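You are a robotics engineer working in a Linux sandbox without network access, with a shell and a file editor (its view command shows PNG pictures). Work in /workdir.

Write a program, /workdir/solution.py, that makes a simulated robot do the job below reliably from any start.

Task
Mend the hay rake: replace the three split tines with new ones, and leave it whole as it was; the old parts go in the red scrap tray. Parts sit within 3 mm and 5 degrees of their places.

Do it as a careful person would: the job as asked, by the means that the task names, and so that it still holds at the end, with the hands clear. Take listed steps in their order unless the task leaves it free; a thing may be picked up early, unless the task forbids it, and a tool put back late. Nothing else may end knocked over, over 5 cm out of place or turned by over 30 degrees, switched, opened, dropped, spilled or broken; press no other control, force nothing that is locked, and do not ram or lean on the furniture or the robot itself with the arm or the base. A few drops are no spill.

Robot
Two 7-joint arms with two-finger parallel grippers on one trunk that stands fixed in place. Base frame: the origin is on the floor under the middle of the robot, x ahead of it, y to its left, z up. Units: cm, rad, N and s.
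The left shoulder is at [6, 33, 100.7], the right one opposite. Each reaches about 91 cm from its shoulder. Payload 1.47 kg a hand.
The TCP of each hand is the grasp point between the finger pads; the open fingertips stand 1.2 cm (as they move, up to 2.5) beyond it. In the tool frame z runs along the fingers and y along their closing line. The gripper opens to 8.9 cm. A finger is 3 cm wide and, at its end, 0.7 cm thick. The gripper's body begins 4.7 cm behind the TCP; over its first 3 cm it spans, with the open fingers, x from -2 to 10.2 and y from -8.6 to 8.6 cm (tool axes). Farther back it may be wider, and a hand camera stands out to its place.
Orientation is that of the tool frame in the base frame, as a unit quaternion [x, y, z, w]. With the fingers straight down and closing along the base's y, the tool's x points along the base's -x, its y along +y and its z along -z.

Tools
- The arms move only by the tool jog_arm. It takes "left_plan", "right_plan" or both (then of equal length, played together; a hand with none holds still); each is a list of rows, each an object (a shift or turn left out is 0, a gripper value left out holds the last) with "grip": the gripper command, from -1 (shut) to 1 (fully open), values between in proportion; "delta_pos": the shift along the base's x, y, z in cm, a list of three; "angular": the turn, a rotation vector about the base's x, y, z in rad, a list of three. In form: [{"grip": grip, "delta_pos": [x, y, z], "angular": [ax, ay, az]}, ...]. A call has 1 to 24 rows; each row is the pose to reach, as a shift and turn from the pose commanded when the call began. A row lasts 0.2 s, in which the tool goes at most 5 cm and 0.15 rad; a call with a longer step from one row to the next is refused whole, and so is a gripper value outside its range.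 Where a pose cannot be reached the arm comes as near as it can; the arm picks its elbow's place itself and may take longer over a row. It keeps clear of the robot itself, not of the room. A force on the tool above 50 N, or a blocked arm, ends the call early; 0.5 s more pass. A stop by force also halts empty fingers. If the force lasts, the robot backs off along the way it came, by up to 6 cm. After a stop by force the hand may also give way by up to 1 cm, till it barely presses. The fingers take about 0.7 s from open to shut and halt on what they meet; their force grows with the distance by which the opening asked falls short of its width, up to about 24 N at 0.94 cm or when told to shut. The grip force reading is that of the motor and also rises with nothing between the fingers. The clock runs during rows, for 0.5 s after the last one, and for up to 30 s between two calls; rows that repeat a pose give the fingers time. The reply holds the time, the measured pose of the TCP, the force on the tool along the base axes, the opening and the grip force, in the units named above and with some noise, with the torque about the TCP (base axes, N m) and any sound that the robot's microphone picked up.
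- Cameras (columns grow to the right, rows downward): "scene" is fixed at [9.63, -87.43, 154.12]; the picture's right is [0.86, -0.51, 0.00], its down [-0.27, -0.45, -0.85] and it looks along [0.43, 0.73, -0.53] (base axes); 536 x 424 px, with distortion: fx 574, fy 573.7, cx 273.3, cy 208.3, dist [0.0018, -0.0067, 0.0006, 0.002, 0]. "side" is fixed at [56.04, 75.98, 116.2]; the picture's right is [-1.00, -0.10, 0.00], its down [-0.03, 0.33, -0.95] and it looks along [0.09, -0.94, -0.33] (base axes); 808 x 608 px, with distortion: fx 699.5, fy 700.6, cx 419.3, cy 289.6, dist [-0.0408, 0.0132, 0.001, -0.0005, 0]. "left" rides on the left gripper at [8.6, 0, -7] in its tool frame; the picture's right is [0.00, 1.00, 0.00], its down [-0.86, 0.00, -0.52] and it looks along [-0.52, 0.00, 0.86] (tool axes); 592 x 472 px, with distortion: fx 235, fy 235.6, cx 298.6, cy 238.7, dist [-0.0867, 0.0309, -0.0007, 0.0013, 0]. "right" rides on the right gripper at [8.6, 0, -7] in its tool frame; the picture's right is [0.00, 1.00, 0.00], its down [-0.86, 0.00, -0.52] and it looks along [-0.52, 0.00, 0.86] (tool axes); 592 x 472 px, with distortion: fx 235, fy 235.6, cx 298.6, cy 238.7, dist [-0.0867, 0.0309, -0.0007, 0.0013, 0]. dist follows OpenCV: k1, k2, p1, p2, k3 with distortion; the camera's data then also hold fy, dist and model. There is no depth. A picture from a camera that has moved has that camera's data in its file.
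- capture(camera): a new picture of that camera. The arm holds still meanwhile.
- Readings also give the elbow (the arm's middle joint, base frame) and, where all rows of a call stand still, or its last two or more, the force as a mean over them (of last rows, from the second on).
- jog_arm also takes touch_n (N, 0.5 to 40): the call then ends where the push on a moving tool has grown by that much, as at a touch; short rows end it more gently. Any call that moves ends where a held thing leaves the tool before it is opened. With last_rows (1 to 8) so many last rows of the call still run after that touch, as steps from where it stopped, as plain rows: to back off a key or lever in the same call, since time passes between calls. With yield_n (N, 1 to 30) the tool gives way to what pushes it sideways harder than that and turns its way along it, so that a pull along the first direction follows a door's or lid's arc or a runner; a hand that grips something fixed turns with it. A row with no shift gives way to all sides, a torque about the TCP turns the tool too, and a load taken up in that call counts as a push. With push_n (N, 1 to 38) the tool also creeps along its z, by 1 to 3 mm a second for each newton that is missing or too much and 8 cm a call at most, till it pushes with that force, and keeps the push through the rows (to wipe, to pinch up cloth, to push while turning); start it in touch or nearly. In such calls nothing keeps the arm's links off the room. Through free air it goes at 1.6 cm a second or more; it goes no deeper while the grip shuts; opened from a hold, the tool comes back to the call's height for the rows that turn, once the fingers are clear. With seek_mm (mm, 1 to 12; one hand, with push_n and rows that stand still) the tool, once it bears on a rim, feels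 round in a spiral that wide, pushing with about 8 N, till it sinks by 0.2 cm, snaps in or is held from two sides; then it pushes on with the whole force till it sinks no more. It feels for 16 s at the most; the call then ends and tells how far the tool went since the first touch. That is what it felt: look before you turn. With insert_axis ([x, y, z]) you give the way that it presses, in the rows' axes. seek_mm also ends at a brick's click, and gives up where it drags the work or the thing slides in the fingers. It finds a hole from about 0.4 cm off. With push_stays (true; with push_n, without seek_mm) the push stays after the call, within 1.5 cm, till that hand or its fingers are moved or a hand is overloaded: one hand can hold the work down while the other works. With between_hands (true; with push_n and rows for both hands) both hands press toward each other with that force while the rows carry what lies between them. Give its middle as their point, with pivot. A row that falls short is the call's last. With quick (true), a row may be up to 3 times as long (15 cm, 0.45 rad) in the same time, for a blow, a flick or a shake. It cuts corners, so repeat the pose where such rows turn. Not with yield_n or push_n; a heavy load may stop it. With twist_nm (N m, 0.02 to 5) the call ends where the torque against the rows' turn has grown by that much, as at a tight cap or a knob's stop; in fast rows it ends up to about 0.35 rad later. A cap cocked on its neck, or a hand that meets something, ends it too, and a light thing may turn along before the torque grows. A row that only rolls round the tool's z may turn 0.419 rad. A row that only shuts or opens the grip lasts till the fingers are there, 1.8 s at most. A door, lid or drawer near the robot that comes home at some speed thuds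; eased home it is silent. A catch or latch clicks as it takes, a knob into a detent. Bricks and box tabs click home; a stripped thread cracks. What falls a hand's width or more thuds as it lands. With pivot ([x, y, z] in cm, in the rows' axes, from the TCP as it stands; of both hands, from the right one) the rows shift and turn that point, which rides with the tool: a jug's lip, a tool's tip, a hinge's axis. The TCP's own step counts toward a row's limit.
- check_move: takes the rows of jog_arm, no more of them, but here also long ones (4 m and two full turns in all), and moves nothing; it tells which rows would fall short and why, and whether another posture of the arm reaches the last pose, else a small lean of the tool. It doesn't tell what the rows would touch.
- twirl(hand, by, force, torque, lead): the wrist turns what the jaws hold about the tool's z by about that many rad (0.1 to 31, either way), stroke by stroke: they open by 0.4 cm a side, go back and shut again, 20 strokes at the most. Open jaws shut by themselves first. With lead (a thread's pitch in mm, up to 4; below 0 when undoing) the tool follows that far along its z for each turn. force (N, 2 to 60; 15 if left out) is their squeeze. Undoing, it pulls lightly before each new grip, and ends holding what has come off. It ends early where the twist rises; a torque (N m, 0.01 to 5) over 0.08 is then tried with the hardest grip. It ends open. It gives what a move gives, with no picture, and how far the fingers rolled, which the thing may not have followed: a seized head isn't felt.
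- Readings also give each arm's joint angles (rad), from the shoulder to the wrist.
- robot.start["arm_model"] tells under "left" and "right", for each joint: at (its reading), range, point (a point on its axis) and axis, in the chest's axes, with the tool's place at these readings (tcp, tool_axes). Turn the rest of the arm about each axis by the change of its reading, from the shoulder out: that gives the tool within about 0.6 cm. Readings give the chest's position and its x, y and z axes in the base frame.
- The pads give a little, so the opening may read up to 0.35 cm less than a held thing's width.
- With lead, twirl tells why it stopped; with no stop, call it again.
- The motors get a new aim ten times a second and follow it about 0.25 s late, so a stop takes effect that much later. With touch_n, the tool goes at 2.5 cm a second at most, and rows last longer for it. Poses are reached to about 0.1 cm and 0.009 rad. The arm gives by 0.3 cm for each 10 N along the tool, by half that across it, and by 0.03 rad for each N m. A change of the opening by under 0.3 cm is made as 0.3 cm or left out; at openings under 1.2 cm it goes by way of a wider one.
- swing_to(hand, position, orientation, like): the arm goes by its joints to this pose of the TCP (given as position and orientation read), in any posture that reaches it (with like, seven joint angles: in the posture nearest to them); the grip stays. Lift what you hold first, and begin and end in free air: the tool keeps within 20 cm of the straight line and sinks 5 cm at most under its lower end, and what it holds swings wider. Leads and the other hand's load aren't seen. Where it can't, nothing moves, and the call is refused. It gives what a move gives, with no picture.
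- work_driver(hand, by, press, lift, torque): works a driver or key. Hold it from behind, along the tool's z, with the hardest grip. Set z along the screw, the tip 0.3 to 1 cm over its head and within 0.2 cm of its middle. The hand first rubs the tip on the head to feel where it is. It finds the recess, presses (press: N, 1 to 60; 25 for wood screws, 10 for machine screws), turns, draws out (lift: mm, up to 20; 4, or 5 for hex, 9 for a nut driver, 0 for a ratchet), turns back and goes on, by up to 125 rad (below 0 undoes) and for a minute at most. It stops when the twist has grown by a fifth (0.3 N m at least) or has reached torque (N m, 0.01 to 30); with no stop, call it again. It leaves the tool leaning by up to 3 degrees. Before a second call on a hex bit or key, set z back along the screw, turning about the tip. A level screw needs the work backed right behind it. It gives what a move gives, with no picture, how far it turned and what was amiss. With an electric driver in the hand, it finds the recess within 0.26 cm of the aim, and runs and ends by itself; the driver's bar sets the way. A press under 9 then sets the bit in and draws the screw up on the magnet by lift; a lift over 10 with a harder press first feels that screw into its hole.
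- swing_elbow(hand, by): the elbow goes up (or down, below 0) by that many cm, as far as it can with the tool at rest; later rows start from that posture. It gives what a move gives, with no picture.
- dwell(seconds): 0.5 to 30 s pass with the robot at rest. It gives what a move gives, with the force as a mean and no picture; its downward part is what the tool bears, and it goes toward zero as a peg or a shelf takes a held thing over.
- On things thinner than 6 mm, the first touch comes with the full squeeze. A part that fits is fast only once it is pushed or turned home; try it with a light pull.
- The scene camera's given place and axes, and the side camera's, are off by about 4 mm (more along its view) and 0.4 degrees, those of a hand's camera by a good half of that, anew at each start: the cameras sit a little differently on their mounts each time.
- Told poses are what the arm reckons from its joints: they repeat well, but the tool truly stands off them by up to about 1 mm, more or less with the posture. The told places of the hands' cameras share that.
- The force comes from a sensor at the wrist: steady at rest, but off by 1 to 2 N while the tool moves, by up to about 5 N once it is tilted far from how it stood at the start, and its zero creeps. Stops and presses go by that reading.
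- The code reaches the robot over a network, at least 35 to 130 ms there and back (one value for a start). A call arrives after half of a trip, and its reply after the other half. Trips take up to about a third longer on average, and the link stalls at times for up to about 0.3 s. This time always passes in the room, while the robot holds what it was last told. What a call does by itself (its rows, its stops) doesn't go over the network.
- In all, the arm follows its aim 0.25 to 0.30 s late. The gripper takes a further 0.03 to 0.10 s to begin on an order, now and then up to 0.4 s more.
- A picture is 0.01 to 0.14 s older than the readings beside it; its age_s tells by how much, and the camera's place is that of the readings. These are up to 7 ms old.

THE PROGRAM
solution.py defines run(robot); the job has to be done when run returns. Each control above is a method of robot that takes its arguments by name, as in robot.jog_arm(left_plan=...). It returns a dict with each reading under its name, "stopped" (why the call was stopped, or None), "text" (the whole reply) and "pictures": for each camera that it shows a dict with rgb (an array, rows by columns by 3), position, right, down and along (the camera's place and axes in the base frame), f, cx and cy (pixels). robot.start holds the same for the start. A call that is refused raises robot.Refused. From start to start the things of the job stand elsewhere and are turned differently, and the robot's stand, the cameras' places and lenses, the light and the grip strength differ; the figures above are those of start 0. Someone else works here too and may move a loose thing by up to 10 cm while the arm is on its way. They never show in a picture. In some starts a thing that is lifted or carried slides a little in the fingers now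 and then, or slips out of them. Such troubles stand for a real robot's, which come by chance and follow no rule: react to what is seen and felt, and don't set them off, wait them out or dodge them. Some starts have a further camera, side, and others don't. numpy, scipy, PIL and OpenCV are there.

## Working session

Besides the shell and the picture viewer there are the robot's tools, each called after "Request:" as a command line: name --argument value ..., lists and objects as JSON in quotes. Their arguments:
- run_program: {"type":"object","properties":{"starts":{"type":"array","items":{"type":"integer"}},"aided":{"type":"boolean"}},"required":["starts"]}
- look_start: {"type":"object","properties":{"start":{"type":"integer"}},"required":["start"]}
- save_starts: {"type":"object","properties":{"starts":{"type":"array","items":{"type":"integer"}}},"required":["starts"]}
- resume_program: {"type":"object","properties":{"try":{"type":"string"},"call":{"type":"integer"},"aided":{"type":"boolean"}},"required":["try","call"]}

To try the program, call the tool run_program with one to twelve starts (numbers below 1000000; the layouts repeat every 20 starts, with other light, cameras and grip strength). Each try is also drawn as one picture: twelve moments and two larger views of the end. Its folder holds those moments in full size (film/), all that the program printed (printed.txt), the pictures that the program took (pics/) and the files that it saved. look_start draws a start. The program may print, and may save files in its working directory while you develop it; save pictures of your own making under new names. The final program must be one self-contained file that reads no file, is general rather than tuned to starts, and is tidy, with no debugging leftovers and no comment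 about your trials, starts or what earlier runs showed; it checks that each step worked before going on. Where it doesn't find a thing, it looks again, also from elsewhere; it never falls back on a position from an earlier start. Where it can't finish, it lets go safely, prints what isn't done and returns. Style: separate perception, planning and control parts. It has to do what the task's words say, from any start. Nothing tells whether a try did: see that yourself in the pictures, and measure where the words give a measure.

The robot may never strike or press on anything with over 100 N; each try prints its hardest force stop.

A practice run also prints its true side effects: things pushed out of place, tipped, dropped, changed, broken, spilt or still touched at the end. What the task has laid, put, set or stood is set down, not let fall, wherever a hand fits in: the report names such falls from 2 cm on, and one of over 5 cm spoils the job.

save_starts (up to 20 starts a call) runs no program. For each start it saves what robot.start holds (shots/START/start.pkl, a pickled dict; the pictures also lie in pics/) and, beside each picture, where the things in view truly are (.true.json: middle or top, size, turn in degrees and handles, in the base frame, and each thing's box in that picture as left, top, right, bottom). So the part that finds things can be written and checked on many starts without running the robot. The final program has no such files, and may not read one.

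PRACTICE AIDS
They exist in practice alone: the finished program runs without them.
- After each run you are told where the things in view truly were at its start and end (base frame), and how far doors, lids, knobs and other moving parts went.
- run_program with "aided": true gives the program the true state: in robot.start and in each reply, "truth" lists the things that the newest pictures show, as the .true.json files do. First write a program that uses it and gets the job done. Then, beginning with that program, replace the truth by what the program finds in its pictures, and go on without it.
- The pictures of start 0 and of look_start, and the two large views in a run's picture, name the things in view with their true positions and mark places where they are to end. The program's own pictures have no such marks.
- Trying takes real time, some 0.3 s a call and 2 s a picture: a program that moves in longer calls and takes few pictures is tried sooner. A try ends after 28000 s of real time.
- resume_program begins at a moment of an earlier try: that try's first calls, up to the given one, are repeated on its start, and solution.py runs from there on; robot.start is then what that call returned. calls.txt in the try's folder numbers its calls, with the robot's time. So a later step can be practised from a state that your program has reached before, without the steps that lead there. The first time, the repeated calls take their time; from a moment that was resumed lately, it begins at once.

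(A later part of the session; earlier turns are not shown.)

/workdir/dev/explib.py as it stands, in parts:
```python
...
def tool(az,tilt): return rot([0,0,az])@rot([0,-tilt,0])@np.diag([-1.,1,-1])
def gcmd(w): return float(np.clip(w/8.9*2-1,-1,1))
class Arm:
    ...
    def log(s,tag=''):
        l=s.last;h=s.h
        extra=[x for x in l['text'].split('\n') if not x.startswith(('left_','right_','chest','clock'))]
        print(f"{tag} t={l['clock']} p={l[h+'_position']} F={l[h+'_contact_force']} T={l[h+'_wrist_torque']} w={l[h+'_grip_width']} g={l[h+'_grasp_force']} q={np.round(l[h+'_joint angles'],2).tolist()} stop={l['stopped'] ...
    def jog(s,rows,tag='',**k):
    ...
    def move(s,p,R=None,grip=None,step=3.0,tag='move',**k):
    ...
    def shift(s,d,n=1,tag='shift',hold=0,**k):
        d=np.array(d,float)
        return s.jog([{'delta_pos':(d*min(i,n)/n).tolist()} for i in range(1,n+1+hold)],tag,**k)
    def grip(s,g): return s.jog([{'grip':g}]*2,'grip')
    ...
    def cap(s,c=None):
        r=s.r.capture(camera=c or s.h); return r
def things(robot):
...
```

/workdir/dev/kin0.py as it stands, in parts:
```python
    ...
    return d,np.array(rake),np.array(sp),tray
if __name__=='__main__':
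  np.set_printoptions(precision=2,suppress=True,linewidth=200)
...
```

Request:
run_program --starts '[4]' --aided true

```text
start 4: the program ran to its end; ended at 24 s after 27 calls; force stops 0; side effects: rake split is still touched; picture: runs/002_start4/film.png
truly, at the start (base frame, cm): ash tine middle [45.9, 24.7, 82.5], turned -93.0 degrees; ash tine middle [53.8, 40.9, 80.3], turned -75.0 degrees; ash tine middle [45.4, 13.5, 82.5], turned -93.0 degrees; ash tine middle [45.1, 8.0, 82.5], turned -93.0 degrees; ash tine middle [44.8, 2.4, 82.5], turned -93.0 degrees; ash tine middle [55.1, 36.1, 80.3], turned -75.0 degrees; ash tine middle [56.4, 31.3, 80.3], turned -75.0 degrees; ash tine middle [44.1, -14.4, 82.5], turned -93.0 degrees; ash tine middle [43.8, -20.0, 82.5], turned -93.0 degrees; split tine middle [45.6, 19.1, 82.5], turned -93.0 degrees; split tine middle [44.6, -3.2, 82.5], turned -93.0 degrees; split tine middle [44.3, -8.8, 82.5], turned -93.0 degrees; red scrap tray top [54.9, -28.1, 74.4], turned -93.0 degrees; red scrap tray middle [54.9, -28.1, 75.5], turned -93.0 degrees; tine block middle [55.1, 36.1, 75.5], turned -75.0 degrees; hay rake leaflet middle [77.5, -0.1, 87.3], turned -100.0 degrees
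truly, at the end (base frame, cm): ash tine middle [45.9, 24.7, 82.5], turned -93.0 degrees; ash tine middle [53.8, 40.9, 80.3], turned -75.0 degrees; ash tine middle [45.4, 13.5, 82.5], turned -93.0 degrees; ash tine middle [45.1, 8.0, 82.5], turned -93.0 degrees; ash tine middle [44.8, 2.4, 82.5], turned -93.0 degrees; ash tine middle [55.1, 36.1, 80.3], turned -75.0 degrees; ash tine middle [56.4, 31.3, 80.3], turned -75.0 degrees; ash tine middle [44.1, -14.4, 82.5], turned -93.0 degrees; ash tine middle [43.8, -20.0, 82.5], turned -93.0 degrees; split tine middle [45.6, 19.1, 82.5], turned -93.0 degrees; split tine middle [44.6, -3.2, 94.0], turned -93.0 degrees; split tine middle [44.3, -8.8, 82.5], turned -93.0 degrees; red scrap tray top [54.9, -28.1, 74.4], turned -93.0 degrees; red scrap tray middle [54.9, -28.1, 75.5], turned -93.0 degrees; hay rake leaflet middle [77.5, -0.1, 87.3], turned -100.0 degrees; tine block middle [55.1, 36.1, 75.5], turned -75.0 degrees
-3.11, 83.98] F=[-0.3, -0.8, 0.7] T=[-0.15, -0.04, -0.08] w=1.41 g=27.9 q=[0.86, 0.12, -0.05, 2.44, -1.57, 0.56, -0.88] stop=None ["right joints allow a turn about the tool's z of: [3.84, -2.094]", 'heard: pop'] pics=[]
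shift t=11.6 p=[43.98, -3.11, 84.14] F=[-0.4, 0.0, 0.0] T=[-0.07, -0.06, -0.05] w=1.41 g=28.3 q=[0.86, 0.12, -0.05, 2.44, -1.57, 0.56, -0.89] stop=None ["right joints allow a turn about the tool's z of: [3.84, -2.094]"] pics=[]
shift t=12.8 p=[43.97, -3.1, 84.38] F=[-0.5, 0.1, 0.1] T=[-0.06, -0.03, -0.05] w=1.41 g=27.7 q=[0.86, 0.11, -0.05, 2.44, -1.56, 0.56, -0.9] stop=None ["right joints allow a turn about the tool's z of: [3.84, -2.094]"] pics=[]
shift t=14.0 p=[43.99, -3.11, 84.71] F=[-0.2, 0.1, 0.0] T=[-0.04, -0.03, -0.03] w=1.41 g=28.2 q=[0.86, 0.1, -0.05, 2.44, -1.55, 0.56, -0.92] stop=None ["right joints allow a turn about the tool's z of: [3.84, -2.094]"] pics=[]
shift t=15.2 p=[43.94, -3.12, 84.89] F=[-0.4, 0.3, -0.1] T=[-0.06, -0.05, -0.06] w=1.41 g=27.6 q=[0.85, 0.1, -0.05, 2.44, -1.54, 0.56, -0.92] stop=None ["right joints allow a turn about the tool's z of: [3.84, -2.094]"] pics=[]
shift t=16.4 p=[43.95, -3.12, 85.2] F=[-0.3, 0.0, 0.0] T=[-0.03, -0.04, -0.02] w=1.41 g=28.5 q=[0.85, 0.09, -0.04, 2.44, -1.53, 0.56, -0.94] stop=None ["right joints allow a turn about the tool's z of: [3.84, -2.094]"] pics=[]
shift t=17.6 p=[43.96, -3.12, 85.4] F=[-0.1, 0.1, 0.2] T=[-0.05, 0.0, -0.04] w=1.41 g=27.8 q=[0.85, 0.08, -0.04, 2.44, -1.52, 0.56, -0.94] stop=None ["right joints allow a turn about the tool's z of: [4.014, -2.094]"] pics=[]
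shift t=18.9 p=[43.98, -3.12, 85.71] F=[-0.3, -0.1, 0.1] T=[-0.03, -0.02, -0.02] w=1.41 g=28.1 q=[0.85, 0.08, -0.04, 2.44, -1.51, 0.56, -0.96] stop=None ["right joints allow a turn about the tool's z of: [4.014, -2.094]"] pics=[]
shift t=20.1 p=[43.96, -3.13, 85.88] F=[-0.3, 0.2, -0.2] T=[-0.06, -0.06, -0.05] w=1.41 g=28.0 q=[0.85, 0.07, -0.04, 2.45, -1.5, 0.56, -0.96] stop=None ["right joints allow a turn about the tool's z of: [4.014, -2.094]"] pics=[]
shift t=22.0 p=[43.98, -3.09, 88.97] F=[-0.2, 0.2, -0.3] T=[-0.05, -0.06, -0.04] w=1.41 g=27.7 q=[0.85, -0.01, -0.04, 2.46, -1.39, 0.58, -1.1] stop=None ["right joints allow a turn about the tool's z of: [4.014, -1.92]"] pics=[]
shift t=23.9 p=[43.95, -3.15, 94.93] F=[-0.2, 0.2, 0.1] T=[-0.07, -0.01, -0.05] w=1.41 g=28.0 q=[0.86, -0.15, -0.03, 2.45, -1.18, 0.64, -1.34] stop=None ["right joints allow a turn about the tool's z of: [4.363, -1.745]"] pics=[]
```

```bash
cd /workdir; ls runs runs/002_start4 runs/002_start4/pics; head -c 5000 runs/002_start4/printed.txt
```

```text
runs:
002_start4

runs/002_start4:
calls.txt
film
film.png
pics
printed.txt
solution.py

runs/002_start4/pics:
000_left.json
000_left.png
000_right.json
000_right.png
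000_scene.json
000_scene.png
000_side.json
000_side.png
002_right.json
002_right.png
004_right.json
004_right.png
007_right.json
007_right.png
009_right.json
009_right.png
010_side.json
010_side.png
023_right.json
023_right.png
025_right.json
025_right.png
026_side.json
026_side.png
027_scene.json
027_scene.png
029_right.json
029_right.png
030_side.json
030_side.png
<class 'list'> ['Refused', 'start']
move t=2.0 p=[38.37, -2.87, 94.97] F=[-0.1, 0.6, 0.3] T=[-0.1, 0.01, -0.09] w=3.57 g=0.0 q=[0.97, -0.26, -0.0, 2.54, -1.12, 0.73, -1.3] stop=None ["right joints allow a turn about the tool's z of: [4.363, -1.745]"] pics=[]
dict_keys(['stopped', 'text', 'taken', 'truth', 'pictures'])
taken
move t=3.3 p=[40.58, -3.1, 86.89] F=[-0.6, 0.5, 0.4] T=[-0.09, -0.03, -0.07] w=3.57 g=0.1 q=[0.9, -0.02, -0.01, 2.52, -1.42, 0.62, -1.0] stop=None ["right joints allow a turn about the tool's z of: [4.014, -1.92]"] pics=[]
move t=6.0 p=[43.98, -3.15, 83.47] F=[-0.3, 0.2, 0.2] T=[-0.06, -0.02, -0.04] w=3.57 g=0.0 q=[0.86, 0.14, -0.05, 2.43, -1.59, 0.56, -0.86] stop=None ["right joints allow a turn about the tool's z of: [3.84, -2.094]"] pics=[]
grip t=7.5 p=[43.96, -3.17, 83.46] F=[-0.6, -0.8, 0.3] T=[-0.08, -0.03, -0.05] w=1.41 g=28.2 q=[0.86, 0.14, -0.05, 2.43, -1.59, 0.56, -0.86] stop=None ["right joints allow a turn about the tool's z of: [3.84, -2.094]"] pics=[]
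shift t=8.9 p=[43.97, -3.18, 83.46] F=[-0.3, 0.9, -6.4] T=[-0.03, -0.05, -0.06] w=1.41 g=27.8 q=[0.86, 0.14, -0.05, 2.44, -1.59, 0.56, -0.86] stop=None ["right joints allow a turn about the tool's z of: [3.84, -2.094]"] pics=[]
shift t=10.1 p=[43.95, -3.11, 83.98] F=[-0.3, -0.8, 0.7] T=[-0.15, -0.04, -0.08] w=1.41 g=27.9 q=[0.86, 0.12, -0.05, 2.44, -1.57, 0.56, -0.88] stop=None ["right joints allow a turn about the tool's z of: [3.84, -2.094]", 'heard: pop'] pics=[]
shift t=11.6 p=[43.98, -3.11, 84.14] F=[-0.4, 0.0, 0.0] T=[-0.07, -0.06, -0.05] w=1.41 g=28.3 q=[0.86, 0.12, -0.05, 2.44, -1.57, 0.56, -0.89] stop=None ["right joints allow a turn about the tool's z of: [3.84, -2.094]"] pics=[]
shift t=12.8 p=[43.97, -3.1, 84.38] F=[-0.5, 0.1, 0.1] T=[-0.06, -0.03, -0.05] w=1.41 g=27.7 q=[0.86, 0.11, -0.05, 2.44, -1.56, 0.56, -0.9] stop=None ["right joints allow a turn about the tool's z of: [3.84, -2.094]"] pics=[]
shift t=14.0 p=[43.99, -3.11, 84.71] F=[-0.2, 0.1, 0.0] T=[-0.04, -0.03, -0.03] w=1.41 g=28.2 q=[0.86, 0.1, -0.05, 2.44, -1.55, 0.56, -0.92] stop=None ["right joints allow a turn about the tool's z of: [3.84, -2.094]"] pics=[]
shift t=15.2 p=[43.94, -3.12, 84.89] F=[-0.4, 0.3, -0.1] T=[-0.06, -0.05, -0.06] w=1.41 g=27.6 q=[0.85, 0.1, -0.05, 2.44, -1.54, 0.56, -0.92] stop=None ["right joints allow a turn about the tool's z of: [3.84, -2.094]"] pics=[]
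shift t=16.4 p=[43.95, -3.12, 85.2] F=[-0.3, 0.0, 0.0] T=[-0.03, -0.04, -0.02] w=1.41 g=28.5 q=[0.85, 0.09, -0.04, 2.44, -1.53, 0.56, -0.94] stop=None ["right joints allow a turn about the tool's z of: [3.84, -2.094]"] pics=[]
shift t=17.6 p=[43.96, -3.12, 85.4] F=[-0.1, 0.1, 0.2] T=[-0.05, 0.0, -0.04] w=1.41 g=27.8 q=[0.85, 0.08, -0.04, 2.44, -1.52, 0.56, -0.94] stop=None ["right joints allow a turn about the tool's z of: [4.014, -2.094]"] pics=[]
shift t=18.9 p=[43.98, -3.12, 85.71] F=[-0.3, -0.1, 0.1] T=[-0.03, -0.02, -0.02] w=1.41 g=28.1 q=[0.85, 0.08, -0.04, 2.44, -1.51, 0.56, -0.96] stop=None ["right joints allow a turn about the tool's z of: [4.014, -2.094]"] pics=[]
shift t=20.1 p=[43.96, -3.13, 85.88] F=[-0.3, 0.2, -0.2] T=[-0.06, -0.06, -0.05] w=1.41 g=28.0 q=[0.85, 0.07, -0.04, 2.45, -1.5, 0.56, -0.96] stop=None ["right joints allow a turn about the tool's z of: [4.014, -2.094]"] pics=[]
shift t=22.0 p=[43.98, -3.09, 88.97] F=[-0.2, 0.2, -0.3] T=[-0.05, -0.06, -0.04] w=1.41 g=27.7 q=[0.85, -0.01, -0.04, 2.46, -1.39, 0.58, -1.1] stop=None ["right joints allow a turn about the tool's z of: [4.014, -1.92]"] pics=[]
shift t=23.9 p=[43.95, -3.15, 94.93] F=[-0.2, 0.2, 0.1] T=[-0.07, -0.01, -0.05] w=1.41 g=28.0 q=[0.86, -0.15, -0.03, 2.45, -1.18, 0.64, -1.34] stop=None ["right joints allow a turn about the tool's z of: [4.363, -1.745]"] pics=[]
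```

```bash
cd /workdir; cat > dev/mont.py <<'E'
import sys,cv2,numpy as np
def mont(files,out,cols=3,size=(592,472),crop=None):
    ims=[]
    for f in files:
        im=cv2.imread(f)
        if crop: im=im[crop[1]:crop[3],crop[0]:crop[2]]
        im=cv2.resize(im,size,interpolation=cv2.INTER_AREA if im.shape[1]>size[0] else cv2.INTER_CUBIC)
        cv2.putText(im,f.split('/')[-1][:-4],(5,18),0,0.6,(0,255,255),2); ims.append(im)
    while len(ims)%cols: ims.append(np.zeros_like(ims[0]))
    cv2.imwrite(out,np.vstack([np.hstack(ims[i:i+cols]) for i in range(0,len(ims),cols)]))
if __name__=='__main__':
    mont(sys.argv[2:],'/workdir/view/m.png',int(sys.argv[1]))
E
cd runs/002_start4/pics; python3 /workdir/dev/mont.py 3 002_right.png 004_right.png 009_right.png 025_right.png 029_right.png 026_side.png; cat 025_right.json
```

```text
{"position": [32.99, -2.6, 87.85], "right": [0.047, 0.9989, 0.0012], "down": [0.2354, -0.0123, 0.9718], "along": [0.9707, -0.0454, -0.2357], "f": 235.0, "cx": 298.6, "cy": 238.7, "fy": 235.6, "dist": [-0.0867, 0.0309, -0.0007, 0.0013, 0], "model": "radial", "age_s": 0.098}
```

View /workdir/view/m.png

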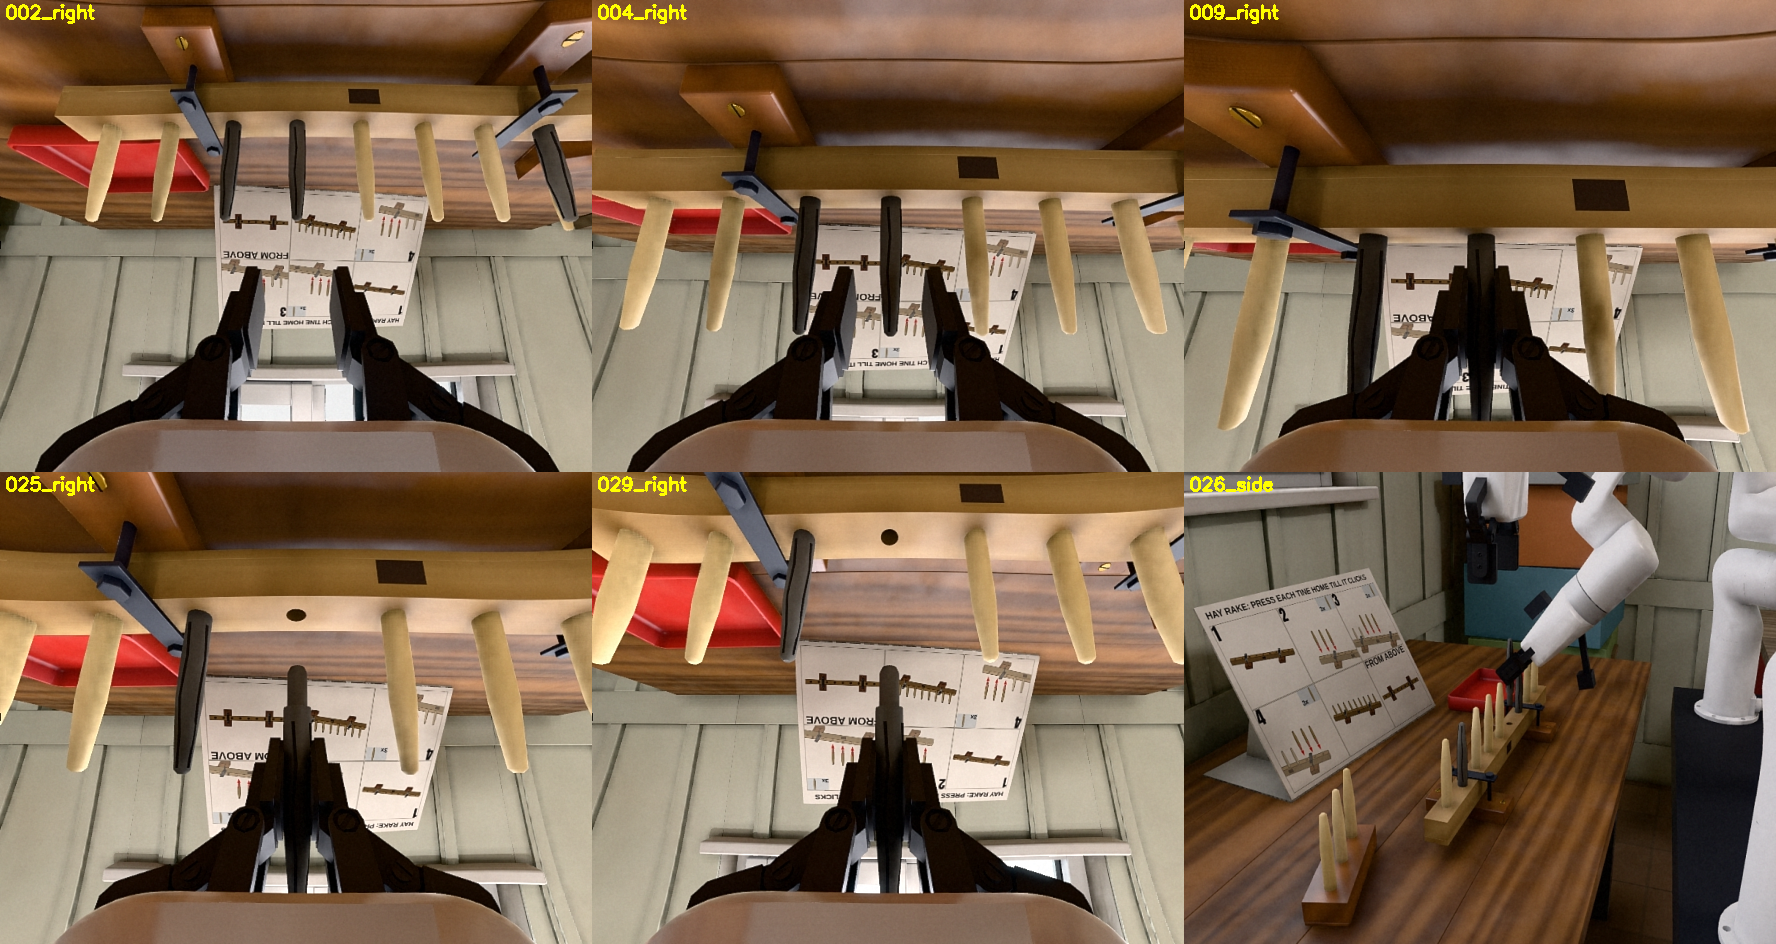

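```bash
cd /workdir; cat > dev/camlib.py <<'E'
import json,cv2,numpy as np
def load(f):
    c=json.load(open(f.replace('.png','.json'))); c['rgb']=cv2.imread(f)[:,:,::-1].copy(); return c
def KR(c): return np.array([[c['f'],0,c['cx']],[0,c['fy'],c['cy']],[0,0,1]]),np.array([c['right'],c['down'],c['along']])
def proj(c,P):
    K,R=KR(c); X=(np.array(P,float).reshape(-1,3)-c['position'])@R.T
    return cv2.projectPoints(X,np.zeros(3),np.zeros(3),K,np.array(c['dist'],float))[0].reshape(-1,2)
def ray(c,uv):
    K,R=KR(c); x=cv2.undistortPoints(np.array(uv,float).reshape(-1,1,2),K,np.array(c['dist'],float)).reshape(-1,2)
    return np.c_[x,np.ones(len(x))]@R
def plane(c,o,a,b,ra,rb,k):
    A,B=np.meshgrid(np.arange(ra[0],ra[1],1/k),np.arange(rb[1],rb[0],-1/k))
    P=np.array(o)+A[...,None]*np.array(a)+B[...,None]*np.array(b)
    uv=proj(c,P).reshape(*A.shape,2).astype(np.float32)
    return cv2.remap(c['rgb'][:,:,::-1].copy(),uv[...,0],uv[...,1],cv2.INTER_CUBIC)
E
cd dev; python3 - <<'E'
from camlib import *
out=[]
u=np.array([45.9-43.8,44.7,0]);u/=np.linalg.norm(u)
for f,zr in (('004',(75,90)),('025',(78,93))):
    c=load(f'/workdir/runs/002_start4/pics/{f}_right.png')
    im=plane(c,[44.57,-3.2,0],-u,[0,0,1],(-8,3),zr,64)
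    for z in range(zr[0],zr[1]):
        y=int((zr[1]-z)*64); cv2.line(im,(0,y),(40,y),(0,255,0),1); cv2.putText(im,str(z),(45,y+4),0,.5,(0,255,0))
    out.append(im)
cv2.imwrite('/workdir/view/z1.png',np.hstack(out))
E
```

```text
(no output)
```

View /workdir/view/z1.png

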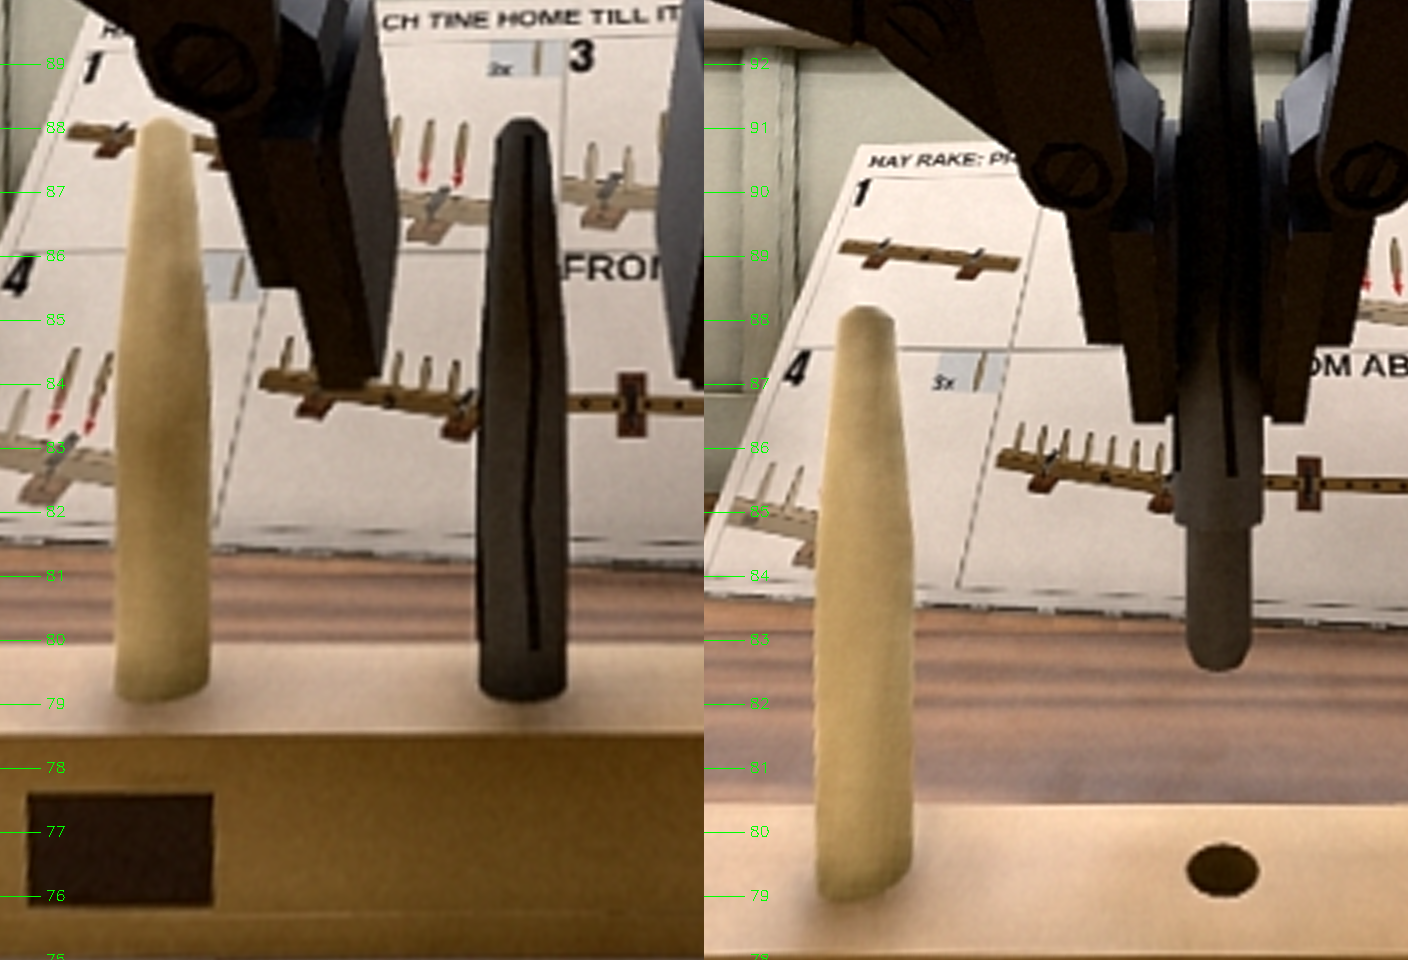

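```bash
cd /workdir/dev && sed -i "s/if not x.startswith(('left_','right_','chest','clock'))/if not x.startswith(('left_','right_','chest','clock','left joints allow','right joints allow'))/; s/ pics={list(l.get('pictures',{}))}//" explib.py && cat > e2.py <<'E'
def run(robot):
    rake,sp,tray=things(robot)
    A=Arm(robot,'right'); B=Arm(robot,'left')
    u=rake[-1]-rake[0]; az=math.atan2(u[1],u[0])-math.pi/2
    R=tool(az,math.radians(45)); f=np.array([math.cos(az),math.sin(az),0])
    g=rake[3]+[0,0,0.9]-f*1.2
    A.move(g-R[:,2]*5+[0,0,5],R,grip=gcmd(3.6))
    A.move(g-R[:,2]*5,R)
    A.move(g,R,step=1,touch_n=8)
    A.grip(-1)
    A.shift([0,0,3],15); A.shift([0,0,12],5)
    ta=math.radians(tray['yaw'])
    R2=tool(ta,-math.radians(45)); t=np.array(tray['top'])
    print(robot.check_move(right_plan=[{'delta_pos':(t+[0,0,14]-A.p).tolist(),'angular':Rot.from_matrix(R2@A.R.T).as_rotvec().tolist()}]))
    print(robot.check_move(right_plan=[{'delta_pos':[60,0,0]}]))
    A.move(t+[0,0,16],R2); A.cap(); A.move(t+[0,0,5],R2); A.cap()
    A.shift([0,0,-4],16,touch_n=3); A.cap(); A.cap('scene')
    A.grip(gcmd(2.6)); A.shift([0,0,12],6); A.cap()
    A.move([35,-40,110],tool(0,0))
    B.last=A.last
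    Rb=tool(math.radians(35),0)
    s=sp[2].copy(); s[2]=82.4
    B.move(s+[0,0,10],Rb,grip=gcmd(4)); B.cap()
    B.move(s,Rb,step=1,touch_n=6); B.cap()
    B.grip(-1); B.cap()
    B.shift([0,0,1],5,hold=2); B.shift([0,0,2],5,hold=2); B.shift([0,0,12],5); B.cap()
    h=rake[3].copy(); h[2]=82.4+2.2+2.2
    B.move(h+[0,0,11],Rb); B.cap()
    B.move(h+[0,0,3],Rb); B.cap()
    B.move(h+[0,0,0.6],Rb); B.cap(); B.cap('side')
    B.shift([0,0,-3],15,touch_n=4); B.cap()
    for i in range(8):
        B.shift([0,0,-0.15],1,hold=2)
        if B.last['left_contact_force'][2]>38: break
    B.cap()
    B.grip(gcmd(3)); B.shift([0,0,10],5); B.cap()
E
cat explib.py e2.py > ../solution.py; python3 - <<'E'
import pickle,numpy as np
for s in range(20):
    d=pickle.load(open(f'/workdir/shots/{s}/start.pkl','rb'))
    print(s,np.round(d['left_joint angles'],1),np.round(d['right_joint angles'],1),np.round(d['left_orientation'],2),np.round(d['right_orientation'],2))
E
```

```text
0 [ 0.8 -0.4 -0.2  2.  -0.1  1.5 -2.5] [ 1.  -0.4 -0.4  2.1 -0.1  1.5 -2.4] [0. 1. 0. 0.] [-0.  1.  0.  0.]
1 [-0.8 -0.5  0.7  2.2  0.3  1.3  2.8] [ 0.7 -0.2  0.   2.   0.   1.3 -2.5] [0. 1. 0. 0.] [-0.  1.  0.  0.]
2 [ 0.7 -0.5 -0.4  2.1 -0.2  1.5 -2.7] [ 0.6 -0.2  0.1  1.9  0.   1.4 -2.5] [0. 1. 0. 0.] [0. 1. 0. 0.]
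3 [-1.  -0.3  0.7  2.1  0.2  1.2  2.7] [ 0.2  0.2  0.5  1.6 -0.1  1.4 -2.5] [0. 1. 0. 0.] [0. 1. 0. 0.]
4 [ 1.2 -0.6 -0.7  2.1 -0.4  1.5 -2.5] [ 1.1 -0.3 -0.6  2.  -0.2  1.4 -2.6] [0. 1. 0. 0.] [0. 1. 0. 0.]
5 [-1.1 -0.6  0.9  2.3  0.5  1.4  2.7] [ 0.8 -0.2 -0.1  1.8 -0.   1.5 -2.4] [0. 1. 0. 0.] [0. 1. 0. 0.]
6 [ 1.6 -0.7 -0.9  2.1 -0.5  1.5 -2.3] [ 0.8 -0.1 -0.3  2.  -0.   1.3 -2.6] [-0.  1. -0. -0.] [ 0.  1.  0. -0.]
7 [ 0.9 -0.3 -0.4  2.  -0.1  1.4 -2.6] [ 1.1 -0.3 -0.6  2.  -0.2  1.4 -2.6] [0. 1. 0. 0.] [0. 1. 0. 0.]
8 [ 0.9 -0.3 -0.2  2.  -0.1  1.4 -2.5] [ 1.6 -0.6 -1.2  2.  -0.5  1.4 -2.5] [0. 1. 0. 0.] [ 0.  1. -0.  0.]
9 [ 1.5 -0.8 -1.   2.1 -0.7  1.5 -2.4] [ 1.2 -0.3 -0.6  2.1 -0.2  1.3 -2.6] [0. 1. 0. 0.] [0. 1. 0. 0.]
10 [ 1.9 -0.7 -1.2  1.9 -0.6  1.6 -2.4] [ 0.9 -0.3 -0.2  2.  -0.1  1.4 -2.5] [0. 1. 0. 0.] [0. 1. 0. 0.]
11 [ 1.5 -0.8 -1.1  2.1 -0.7  1.5 -2.4] [ 1.1 -0.4 -0.6  2.  -0.2  1.4 -2.6] [-0.  1. -0.  0.] [0. 1. 0. 0.]
12 [ 1.3 -0.4 -0.7  2.  -0.2  1.4 -2.5] [ 1.1 -0.3 -0.6  2.1 -0.2  1.4 -2.6] [0. 1. 0. 0.] [ 0.  1.  0. -0.]
13 [ 1.1 -0.7 -0.7  2.2 -0.4  1.5 -2.7] [ 0.6 -0.1  0.1  1.9  0.   1.3 -2.4] [0. 1. 0. 0.] [ 0.  1. -0.  0.]
14 [-1.2 -0.5  0.9  2.   0.4  1.5  2.8] [ 0.7 -0.2 -0.   2.   0.   1.4 -2.5] [0. 1. 0. 0.] [0. 1. 0. 0.]
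15 [-0.8 -0.8  0.5  2.2  0.3  1.7  2.7] [ 0.4  0.1  0.2  1.7 -0.   1.3 -2.5] [ 0.  1.  0. -0.] [-0.  1.  0.  0.]
16 [ 0.9 -0.3 -0.4  2.1 -0.1  1.3 -2.6] [ 1.2 -0.3 -0.6  2.1 -0.2  1.3 -2.6] [0. 1. 0. 0.] [-0.  1.  0.  0.]
17 [-1.1 -0.7  0.8  2.1  0.5  1.5  2.7] [ 0.5 -0.1 -0.   2.  -0.   1.2 -2.6] [0. 1. 0. 0.] [ 0.  1.  0. -0.]
18 [ 0.5 -0.3 -0.1  2.1 -0.   1.3 -2.7] [ 0.8 -0.3 -0.1  2.  -0.   1.4 -2.5] [0. 1. 0. 0.] [0. 1. 0. 0.]
19 [-0.5 -0.3 -0.2  2.1 -0.1  1.3  2.4] [ 0.9 -0.2 -0.4  1.9 -0.1  1.3 -2.6] [0. 1. 0. 0.] [0. 1. 0. 0.]
```

Request:
run_program --starts '[4]' --aided true

```text
start 4: the program ran to its end; ended at 68 s after 50 calls; force stops 0; side effects: none; picture: runs/003_start4/film.png
truly, at the start (base frame, cm): ash tine middle [45.9, 24.7, 82.5], turned -93.0 degrees; ash tine middle [53.8, 40.9, 80.3], turned -75.0 degrees; ash tine middle [45.4, 13.5, 82.5], turned -93.0 degrees; ash tine middle [45.1, 8.0, 82.5], turned -93.0 degrees; ash tine middle [44.8, 2.4, 82.5], turned -93.0 degrees; ash tine middle [55.1, 36.1, 80.3], turned -75.0 degrees; ash tine middle [56.4, 31.3, 80.3], turned -75.0 degrees; ash tine middle [44.1, -14.4, 82.5], turned -93.0 degrees; ash tine middle [43.8, -20.0, 82.5], turned -93.0 degrees; split tine middle [45.6, 19.1, 82.5], turned -93.0 degrees; split tine middle [44.6, -3.2, 82.5], turned -93.0 degrees; split tine middle [44.3, -8.8, 82.5], turned -93.0 degrees; red scrap tray top [54.9, -28.1, 74.4], turned -93.0 degrees; red scrap tray middle [54.9, -28.1, 75.5], turned -93.0 degrees; tine block middle [55.1, 36.1, 75.5], turned -75.0 degrees; hay rake leaflet middle [77.5, -0.1, 87.3], turned -100.0 degrees
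truly, at the end (base frame, cm): ash tine middle [45.9, 24.7, 82.5], turned -93.0 degrees; ash tine middle [44.6, -3.3, 82.6], turned -71.0 degrees; ash tine middle [45.4, 13.5, 82.5], turned -93.0 degrees; ash tine middle [45.1, 8.0, 82.5], turned -93.0 degrees; ash tine middle [44.8, 2.4, 82.5], turned -93.0 degrees; ash tine middle [55.1, 36.1, 80.3], turned -75.0 degrees; ash tine middle [56.4, 31.3, 80.3], turned -75.0 degrees; ash tine middle [44.1, -14.4, 82.5], turned -93.0 degrees; ash tine middle [43.8, -20.0, 82.5], turned -93.0 degrees; split tine middle [45.6, 19.1, 82.5], turned -93.0 degrees; split tine middle [55.3, -27.3, 75.1], turned 177.0 degrees; split tine middle [44.3, -8.8, 82.5], turned -93.0 degrees; red scrap tray top [54.9, -28.1, 74.4], turned -93.0 degrees; red scrap tray middle [54.9, -28.1, 75.5], turned -93.0 degrees; hay rake leaflet middle [77.5, -0.1, 87.3], turned -100.0 degrees; tine block middle [55.1, 36.1, 75.5], turned -75.0 degrees
, -0.02, 0.0] w=1.35 g=27.9 q=[1.68, -0.21, -1.77, 1.96, -0.21, 1.15, -2.54] stop=None []
move t=48.0 p=[44.64, -3.23, 97.79] F=[-0.1, 0.2, 0.0] T=[-0.03, -0.01, 0.01] w=1.35 g=28.1 q=[1.54, 0.28, -0.89, 1.77, 0.24, 1.2, -1.94] stop=None []
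move t=49.3 p=[44.65, -3.2, 89.8] F=[0.2, -0.1, 0.2] T=[-0.01, 0.03, 0.01] w=1.35 g=27.6 q=[1.52, 0.39, -0.85, 1.9, 0.34, 1.01, -2.01] stop=None []
move t=50.3 p=[44.54, -3.12, 87.37] F=[-0.1, 0.4, 0.2] T=[-0.04, -0.02, 0.01] w=1.35 g=28.0 q=[1.49, 0.42, -0.82, 1.93, 0.37, 0.96, -2.03] stop=None []
shift t=54.2 p=[44.6, -3.17, 84.73] F=[0.2, 0.2, 0.6] T=[-0.02, 0.02, 0.01] w=1.35 g=28.1 q=[1.48, 0.47, -0.8, 1.95, 0.42, 0.9, -2.07] stop=stopped in row 15 (left hand): the force on the tool changed by as much as was asked; the commanded pose now lies on the row's line, as far along as the tool got ["stopped in row 15 (left hand): the force on the tool changed by as much as was asked; the commanded pose now lies on the row's line, as far along as the tool got"]
shift t=55.5 p=[44.59, -3.16, 84.72] F=[-0.3, 0.6, 4.1] T=[-0.02, 0.05, 0.0] w=1.35 g=28.3 q=[1.48, 0.47, -0.8, 1.95, 0.42, 0.9, -2.07] stop=None []
shift t=56.8 p=[44.63, -3.19, 84.72] F=[0.0, 0.1, 5.8] T=[-0.05, 0.02, 0.0] w=1.35 g=27.9 q=[1.48, 0.47, -0.8, 1.95, 0.42, 0.9, -2.07] stop=None []
shift t=58.0 p=[44.64, -3.19, 84.71] F=[-0.4, 0.6, 7.5] T=[-0.02, 0.07, 0.0] w=1.35 g=28.9 q=[1.48, 0.47, -0.8, 1.95, 0.43, 0.9, -2.07] stop=None []
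shift t=59.2 p=[44.67, -3.24, 84.7] F=[-1.7, 1.6, 11.4] T=[0.03, 0.12, 0.0] w=1.35 g=27.8 q=[1.47, 0.47, -0.79, 1.95, 0.43, 0.9, -2.07] stop=None []
shift t=60.4 p=[44.68, -3.27, 84.7] F=[-1.9, 2.8, 13.5] T=[0.09, 0.14, 0.0] w=1.35 g=27.9 q=[1.47, 0.47, -0.79, 1.94, 0.43, 0.9, -2.07] stop=None []
shift t=61.6 p=[44.72, -3.24, 84.65] F=[-3.7, 3.3, 17.2] T=[0.13, 0.2, 0.0] w=1.35 g=28.0 q=[1.47, 0.48, -0.79, 1.94, 0.43, 0.9, -2.07] stop=None []
shift t=62.8 p=[44.7, -3.24, 84.62] F=[-2.8, 3.5, 18.3] T=[0.12, 0.14, 0.0] w=1.35 g=27.6 q=[1.47, 0.47, -0.79, 1.94, 0.43, 0.9, -2.07] stop=None []
shift t=64.0 p=[44.73, -3.22, 84.53] F=[-2.8, 3.7, 19.0] T=[0.13, 0.14, 0.0] w=1.35 g=27.8 q=[1.47, 0.48, -0.79, 1.95, 0.43, 0.9, -2.07] stop=None []
grip t=65.8 p=[44.73, -3.26, 84.5] F=[-0.1, 0.1, 0.2] T=[-0.01, -0.01, 0.01] w=2.97 g=0.1 q=[1.47, 0.47, -0.78, 1.94, 0.42, 0.9, -2.07] stop=None []
shift t=67.4 p=[44.52, -3.16, 93.49] F=[-0.1, 0.0, 0.0] T=[0.0, -0.01, 0.01] w=2.97 g=0.0 q=[1.53, 0.33, -0.87, 1.85, 0.28, 1.09, -1.97] stop=None []
```

```bash
cd /workdir; d=$(ls -d runs/* | tail -1); echo $d; head -c 4500 $d/printed.txt; ls $d/pics/*.png | xargs -n1 basename | tr '\n' ' '
```

```text
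runs/003_start4
move t=2.1 p=[39.87, -2.91, 91.94] F=[-0.3, 0.2, 0.1] T=[-0.05, -0.03, -0.04] w=3.57 g=0.0 q=[0.96, -0.16, -0.04, 2.53, -1.24, 0.67, -1.2] stop=None []
move t=3.1 p=[39.87, -2.97, 86.93] F=[-0.4, 0.2, 0.3] T=[-0.06, -0.02, -0.04] w=3.57 g=0.1 q=[0.94, -0.03, -0.04, 2.53, -1.41, 0.63, -0.98] stop=None []
move t=5.8 p=[43.41, -3.3, 83.38] F=[-0.5, 0.0, 0.4] T=[-0.03, -0.03, -0.01] w=3.57 g=0.1 q=[0.89, 0.13, -0.08, 2.45, -1.59, 0.56, -0.86] stop=None []
grip t=7.2 p=[43.38, -3.18, 83.43] F=[-0.2, 2.8, 0.0] T=[0.03, -0.08, 0.0] w=1.41 g=28.0 q=[0.89, 0.13, -0.08, 2.45, -1.59, 0.55, -0.86] stop=None []
shift t=10.8 p=[43.36, -3.23, 86.37] F=[-0.2, 0.1, 0.0] T=[-0.04, -0.03, -0.04] w=1.41 g=28.2 q=[0.88, 0.04, -0.07, 2.47, -1.48, 0.56, -0.99] stop=None ['heard: pop']
shift t=12.4 p=[43.34, -3.19, 98.4] F=[-0.3, 0.1, 0.0] T=[-0.05, -0.04, -0.04] w=1.41 g=27.9 q=[0.9, -0.23, -0.05, 2.44, -1.07, 0.69, -1.47] stop=None []
{'stopped': None, 'text': 'every row is in reach', 'every row is in reach': '', 'truth': [{'name': 'ash tine', 'centre': [45.9, 24.7, 82.5], 'size': [1.4, 1.4, 11.0], 'yaw': -93.0, 'tilt': 0, 'foot_top_z': [77.0, 88.0]}, {'name': 'ash tine', 'centre': [53.8, 40.9, 80.3], 'size': [1.4, 1.4, 11.0], 'yaw': -75.0, 'tilt': 0, 'foot_top_z': [74.8, 85.8]}, {'name': 'ash tine', 'centre': [45.4, 13.5, 82.5], 'size': [1.4, 1.4, 11.0], 'yaw': -93.0, 'tilt': 0, 'foot_top_z': [77.0, 88.0]}, {'name': 'ash tine', 'centre': [45.1, 8.0, 82.5], 'size': [1.4, 1.4, 11.0], 'yaw': -93.0, 'tilt': 0, 'foot_top_z': [77.0, 88.0]}, {'name': 'ash tine', 'centre': [44.8, 2.4, 82.5], 'size': [1.4, 1.4, 11.0], 'yaw': -93.0, 'tilt': 0, 'foot_top_z': [77.0, 88.0]}, {'name': 'ash tine', 'centre': [55.1, 36.1, 80.3], 'size': [1.4, 1.4, 11.0], 'yaw': -75.0, 'tilt': 0, 'foot_top_z':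 [74.8, 85.8]}, {'name': 'ash tine', 'centre': [56.4, 31.3, 80.3], 'size': [1.4, 1.4, 11.0], 'yaw': -75.0, 'tilt': 0, 'foot_top_z': [74.8, 85.8]}, {'name': 'ash tine', 'centre': [44.1, -14.4, 82.5], 'size': [1.4, 1.4, 11.0], 'yaw': -93.0, 'tilt': 0, 'foot_top_z': [77.0, 88.0]}, {'name': 'ash tine', 'centre': [43.8, -20.0, 82.5], 'size': [1.4, 1.4, 11.0], 'yaw': -93.0, 'tilt': 0, 'foot_top_z': [77.0, 88.0]}, {'name': 'split tine', 'centre': [45.6, 19.1, 82.5], 'size': [1.4, 1.4, 11.0], 'yaw': -93.0, 'tilt': 0, 'foot_top_z': [77.0, 88.0]}, {'name': 'split tine', 'centre': [44.5, -3.2, 97.5], 'size': [1.4, 1.4, 11.0], 'yaw': -93.0, 'tilt': 0, 'foot_top_z': [92.0, 103.0]}, {'name': 'split tine', 'centre': [44.3, -8.8, 82.5], 'size': [1.4, 1.4, 11.0], 'yaw': -93.0, 'tilt': 0, 'foot_top_z': [77.0, 88.0]}, {'name': 'red scrap tray', 'top': [54.9, -28.1, 74.4], 'size': [18.4, 11.4], 'yaw': -93.0}, {'name': 'red scrap tray', 'centre': [54.9, -28.1, 75.5], 'size': [20.0, 13.0, 3.0], 'yaw': -93.0, 'tilt': 0, 'foot_top_z': [74.0, 77.0]}, {'name': 'hay rake leaflet', 'centre': [77.5, -0.1, 87.3], 'size': [42.0, 19.3, 26.5], 'yaw': -100.0, 'tilt': 0, 'foot_top_z': [74.0, 100.5]}, {'name': 'tine block', 'centre': [55.1, 36.1, 75.5], 'size': [15.0, 5.0, 3.0], 'yaw': -75.0, 'tilt': 0, 'foot_top_z': [74.0, 77.0]}], 'pictures': {}}
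{'stopped': None, 'text': 'right hand would fall short: row 1 (row 1: the arm is stretched; short by 17.1 cm and 0.0 rad; no clear posture reaches the last pose from here)', 'right hand would fall short': 'row 1 (row 1: the arm is stretched; short by 17.1 cm and 0.0 rad; no clear posture reaches the last pose from here)', 'truth': [{'name': 'ash tine', 'centre': [45.9, 24.7, 82.5], 'size': [1.4, 1.4, 11.0], 'yaw': -93.0, 'tilt': 0, 'foot_top_z': [77.0, 88.0]}, {'name': 'ash tine', 'centre': [53.8, 40.9, 80.3], 'size': [1.4, 1.4, 11.0], 'yaw': -75.0, 'tilt': 0, 'foot_top_z': [74.8, 85.8]}, {'name': 'ash tine', 'centre': [45.4, 13.5, 82.5], 'size': [1.4, 1.4, 11.0], 'yaw': -93.0, 'tilt': 0, 'foot_top_z': [77.0, 88.0]}, {'name': 'ash tine', 'centre': [45.1, 8.0, 82.5], 'size': [1.4, 1.4, 11.0], 'yaw': -93.0, 'tilt': 0, 'foot_top_z': [77.0, 88.0]}, {'name': 'ash tine', 'centre': [44.8, 2.4, 82.5], 'size': [1.4, 1.4, 11.0], 'yaw': -93.0, 'tilt': 0, 'foot_top_z': [77.0, 88.0]}, {'name': 'ash tine', 'centre': [55.1, 36.1, 80.3], 'size': [1.4, 1.4, 11.0], 'yaw': -75.0, 'tilt': 0, 'foot_top_z': [74.8, 85.8]}, {'name': 'ash tine', 'centre': [56.4, 31.3, 80.3], 'size': [1.4, 1.4, 11.0], 'yaw': -75.0, 'tilt': 0, 'foot_top_z': [74.8, 85.8]}, {'name': 'ash tine', 'centre': [44.1, -14.4, 82.5], 'size': [1.4, 1.4, 11.0], 'yaw': -93.0, 'tilt': 0, 'foot_top_z': [77.0, 88.0]},000_left.png 000_right.png 000_scene.png 000_side.png 013_right.png 015_right.png 017_right.png 018_scene.png 021_right.png 025_left.png 028_left.png 030_left.png 035_left.png 038_left.png 040_left.png 042_left.png 043_side.png 046_left.png 056_left.png 060_left.png 
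```

```bash
cd /workdir; d=runs/003_start4; grep -v "^{" $d/printed.txt | sed -n 7,26p | cut -c1-230; cd $d/pics; python3 /workdir/dev/mont.py 3 013_right.png 017_right.png 021_right.png 025_left.png 030_left.png 038_left.png 040_left.png 042_left.png 056_left.png
```

```text
move t=16.6 p=[55.04, -28.02, 90.46] F=[0.3, 0.1, 0.1] T=[-0.04, 0.02, 0.01] w=1.41 g=28.5 q=[0.66, 0.42, -0.98, 2.01, 1.11, 1.42, -2.35] stop=None []
move t=18.1 p=[54.87, -28.26, 79.37] F=[-0.2, -0.8, 0.2] T=[0.03, -0.03, -0.05] w=1.41 g=27.5 q=[0.54, 0.66, -0.84, 2.02, 1.3, 1.38, -2.56] stop=None []
shift t=21.0 p=[54.81, -28.22, 77.25] F=[-0.5, -0.9, 2.0] T=[0.0, -0.01, -0.02] w=1.41 g=28.0 q=[0.51, 0.71, -0.81, 2.02, 1.33, 1.37, -2.59] stop=stopped in row 11 (right hand): the force on the tool changed by as much as was aske
grip t=22.4 p=[54.82, -28.21, 77.25] F=[0.2, 0.0, 0.1] T=[-0.03, 0.02, 0.0] w=2.55 g=0.1 q=[0.51, 0.71, -0.81, 2.02, 1.33, 1.37, -2.59] stop=None []
shift t=24.2 p=[54.78, -28.17, 89.25] F=[0.2, -0.2, 0.1] T=[0.0, 0.02, 0.0] w=2.55 g=0.0 q=[0.63, 0.43, -0.95, 2.02, 1.12, 1.41, -2.36] stop=None []
move t=27.7 p=[35.03, -40.1, 110.0] F=[-0.2, -0.4, -0.4] T=[0.05, -0.04, 0.0] w=2.55 g=0.0 q=[0.72, -0.8, -0.58, 2.17, -0.42, 1.67, -2.89] stop=None []
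move t=31.1 p=[53.78, 40.79, 92.43] F=[0.0, 0.4, 0.2] T=[-0.05, -0.01, 0.0] w=3.96 g=0.1 q=[1.78, -0.28, -1.87, 2.05, -0.32, 1.03, -2.45] stop=None []
move t=36.6 p=[53.82, 41.03, 82.39] F=[0.3, -0.1, 0.3] T=[0.01, 0.05, 0.01] w=3.96 g=0.1 q=[2.0, -0.48, -2.12, 2.14, -0.55, 0.83, -2.31] stop=None []
grip t=38.1 p=[53.8, 41.06, 82.37] F=[0.1, -0.1, 0.2] T=[0.02, 0.02, 0.01] w=1.35 g=27.3 q=[2.0, -0.48, -2.12, 2.14, -0.55, 0.83, -2.31] stop=None []
shift t=40.2 p=[53.77, 41.03, 83.38] F=[0.0, 0.2, -0.1] T=[-0.02, 0.01, 0.0] w=1.35 g=28.2 q=[1.97, -0.46, -2.09, 2.13, -0.53, 0.84, -2.32] stop=None []
shift t=42.2 p=[53.8, 41.04, 85.41] F=[0.0, 0.1, 0.0] T=[-0.02, 0.01, 0.0] w=1.35 g=28.3 q=[1.92, -0.43, -2.03, 2.12, -0.49, 0.89, -2.35] stop=None []
shift t=44.0 p=[53.8, 41.03, 97.41] F=[-0.2, 0.3, -0.1] T=[-0.03, -0.02, 0.0] w=1.35 g=27.9 q=[1.68, -0.21, -1.77, 1.96, -0.21, 1.15, -2.54] stop=None []
move t=48.0 p=[44.64, -3.23, 97.79] F=[-0.1, 0.2, 0.0] T=[-0.03, -0.01, 0.01] w=1.35 g=28.1 q=[1.54, 0.28, -0.89, 1.77, 0.24, 1.2, -1.94] stop=None []
move t=49.3 p=[44.65, -3.2, 89.8] F=[0.2, -0.1, 0.2] T=[-0.01, 0.03, 0.01] w=1.35 g=27.6 q=[1.52, 0.39, -0.85, 1.9, 0.34, 1.01, -2.01] stop=None []
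move t=50.3 p=[44.54, -3.12, 87.37] F=[-0.1, 0.4, 0.2] T=[-0.04, -0.02, 0.01] w=1.35 g=28.0 q=[1.49, 0.42, -0.82, 1.93, 0.37, 0.96, -2.03] stop=None []
shift t=54.2 p=[44.6, -3.17, 84.73] F=[0.2, 0.2, 0.6] T=[-0.02, 0.02, 0.01] w=1.35 g=28.1 q=[1.48, 0.47, -0.8, 1.95, 0.42, 0.9, -2.07] stop=stopped in row 15 (left hand): the force on the tool changed by as much as was asked; the 
shift t=55.5 p=[44.59, -3.16, 84.72] F=[-0.3, 0.6, 4.1] T=[-0.02, 0.05, 0.0] w=1.35 g=28.3 q=[1.48, 0.47, -0.8, 1.95, 0.42, 0.9, -2.07] stop=None []
shift t=56.8 p=[44.63, -3.19, 84.72] F=[0.0, 0.1, 5.8] T=[-0.05, 0.02, 0.0] w=1.35 g=27.9 q=[1.48, 0.47, -0.8, 1.95, 0.42, 0.9, -2.07] stop=None []
shift t=58.0 p=[44.64, -3.19, 84.71] F=[-0.4, 0.6, 7.5] T=[-0.02, 0.07, 0.0] w=1.35 g=28.9 q=[1.48, 0.47, -0.8, 1.95, 0.43, 0.9, -2.07] stop=None []
shift t=59.2 p=[44.67, -3.24, 84.7] F=[-1.7, 1.6, 11.4] T=[0.03, 0.12, 0.0] w=1.35 g=27.8 q=[1.47, 0.47, -0.79, 1.95, 0.43, 0.9, -2.07] stop=None []
```

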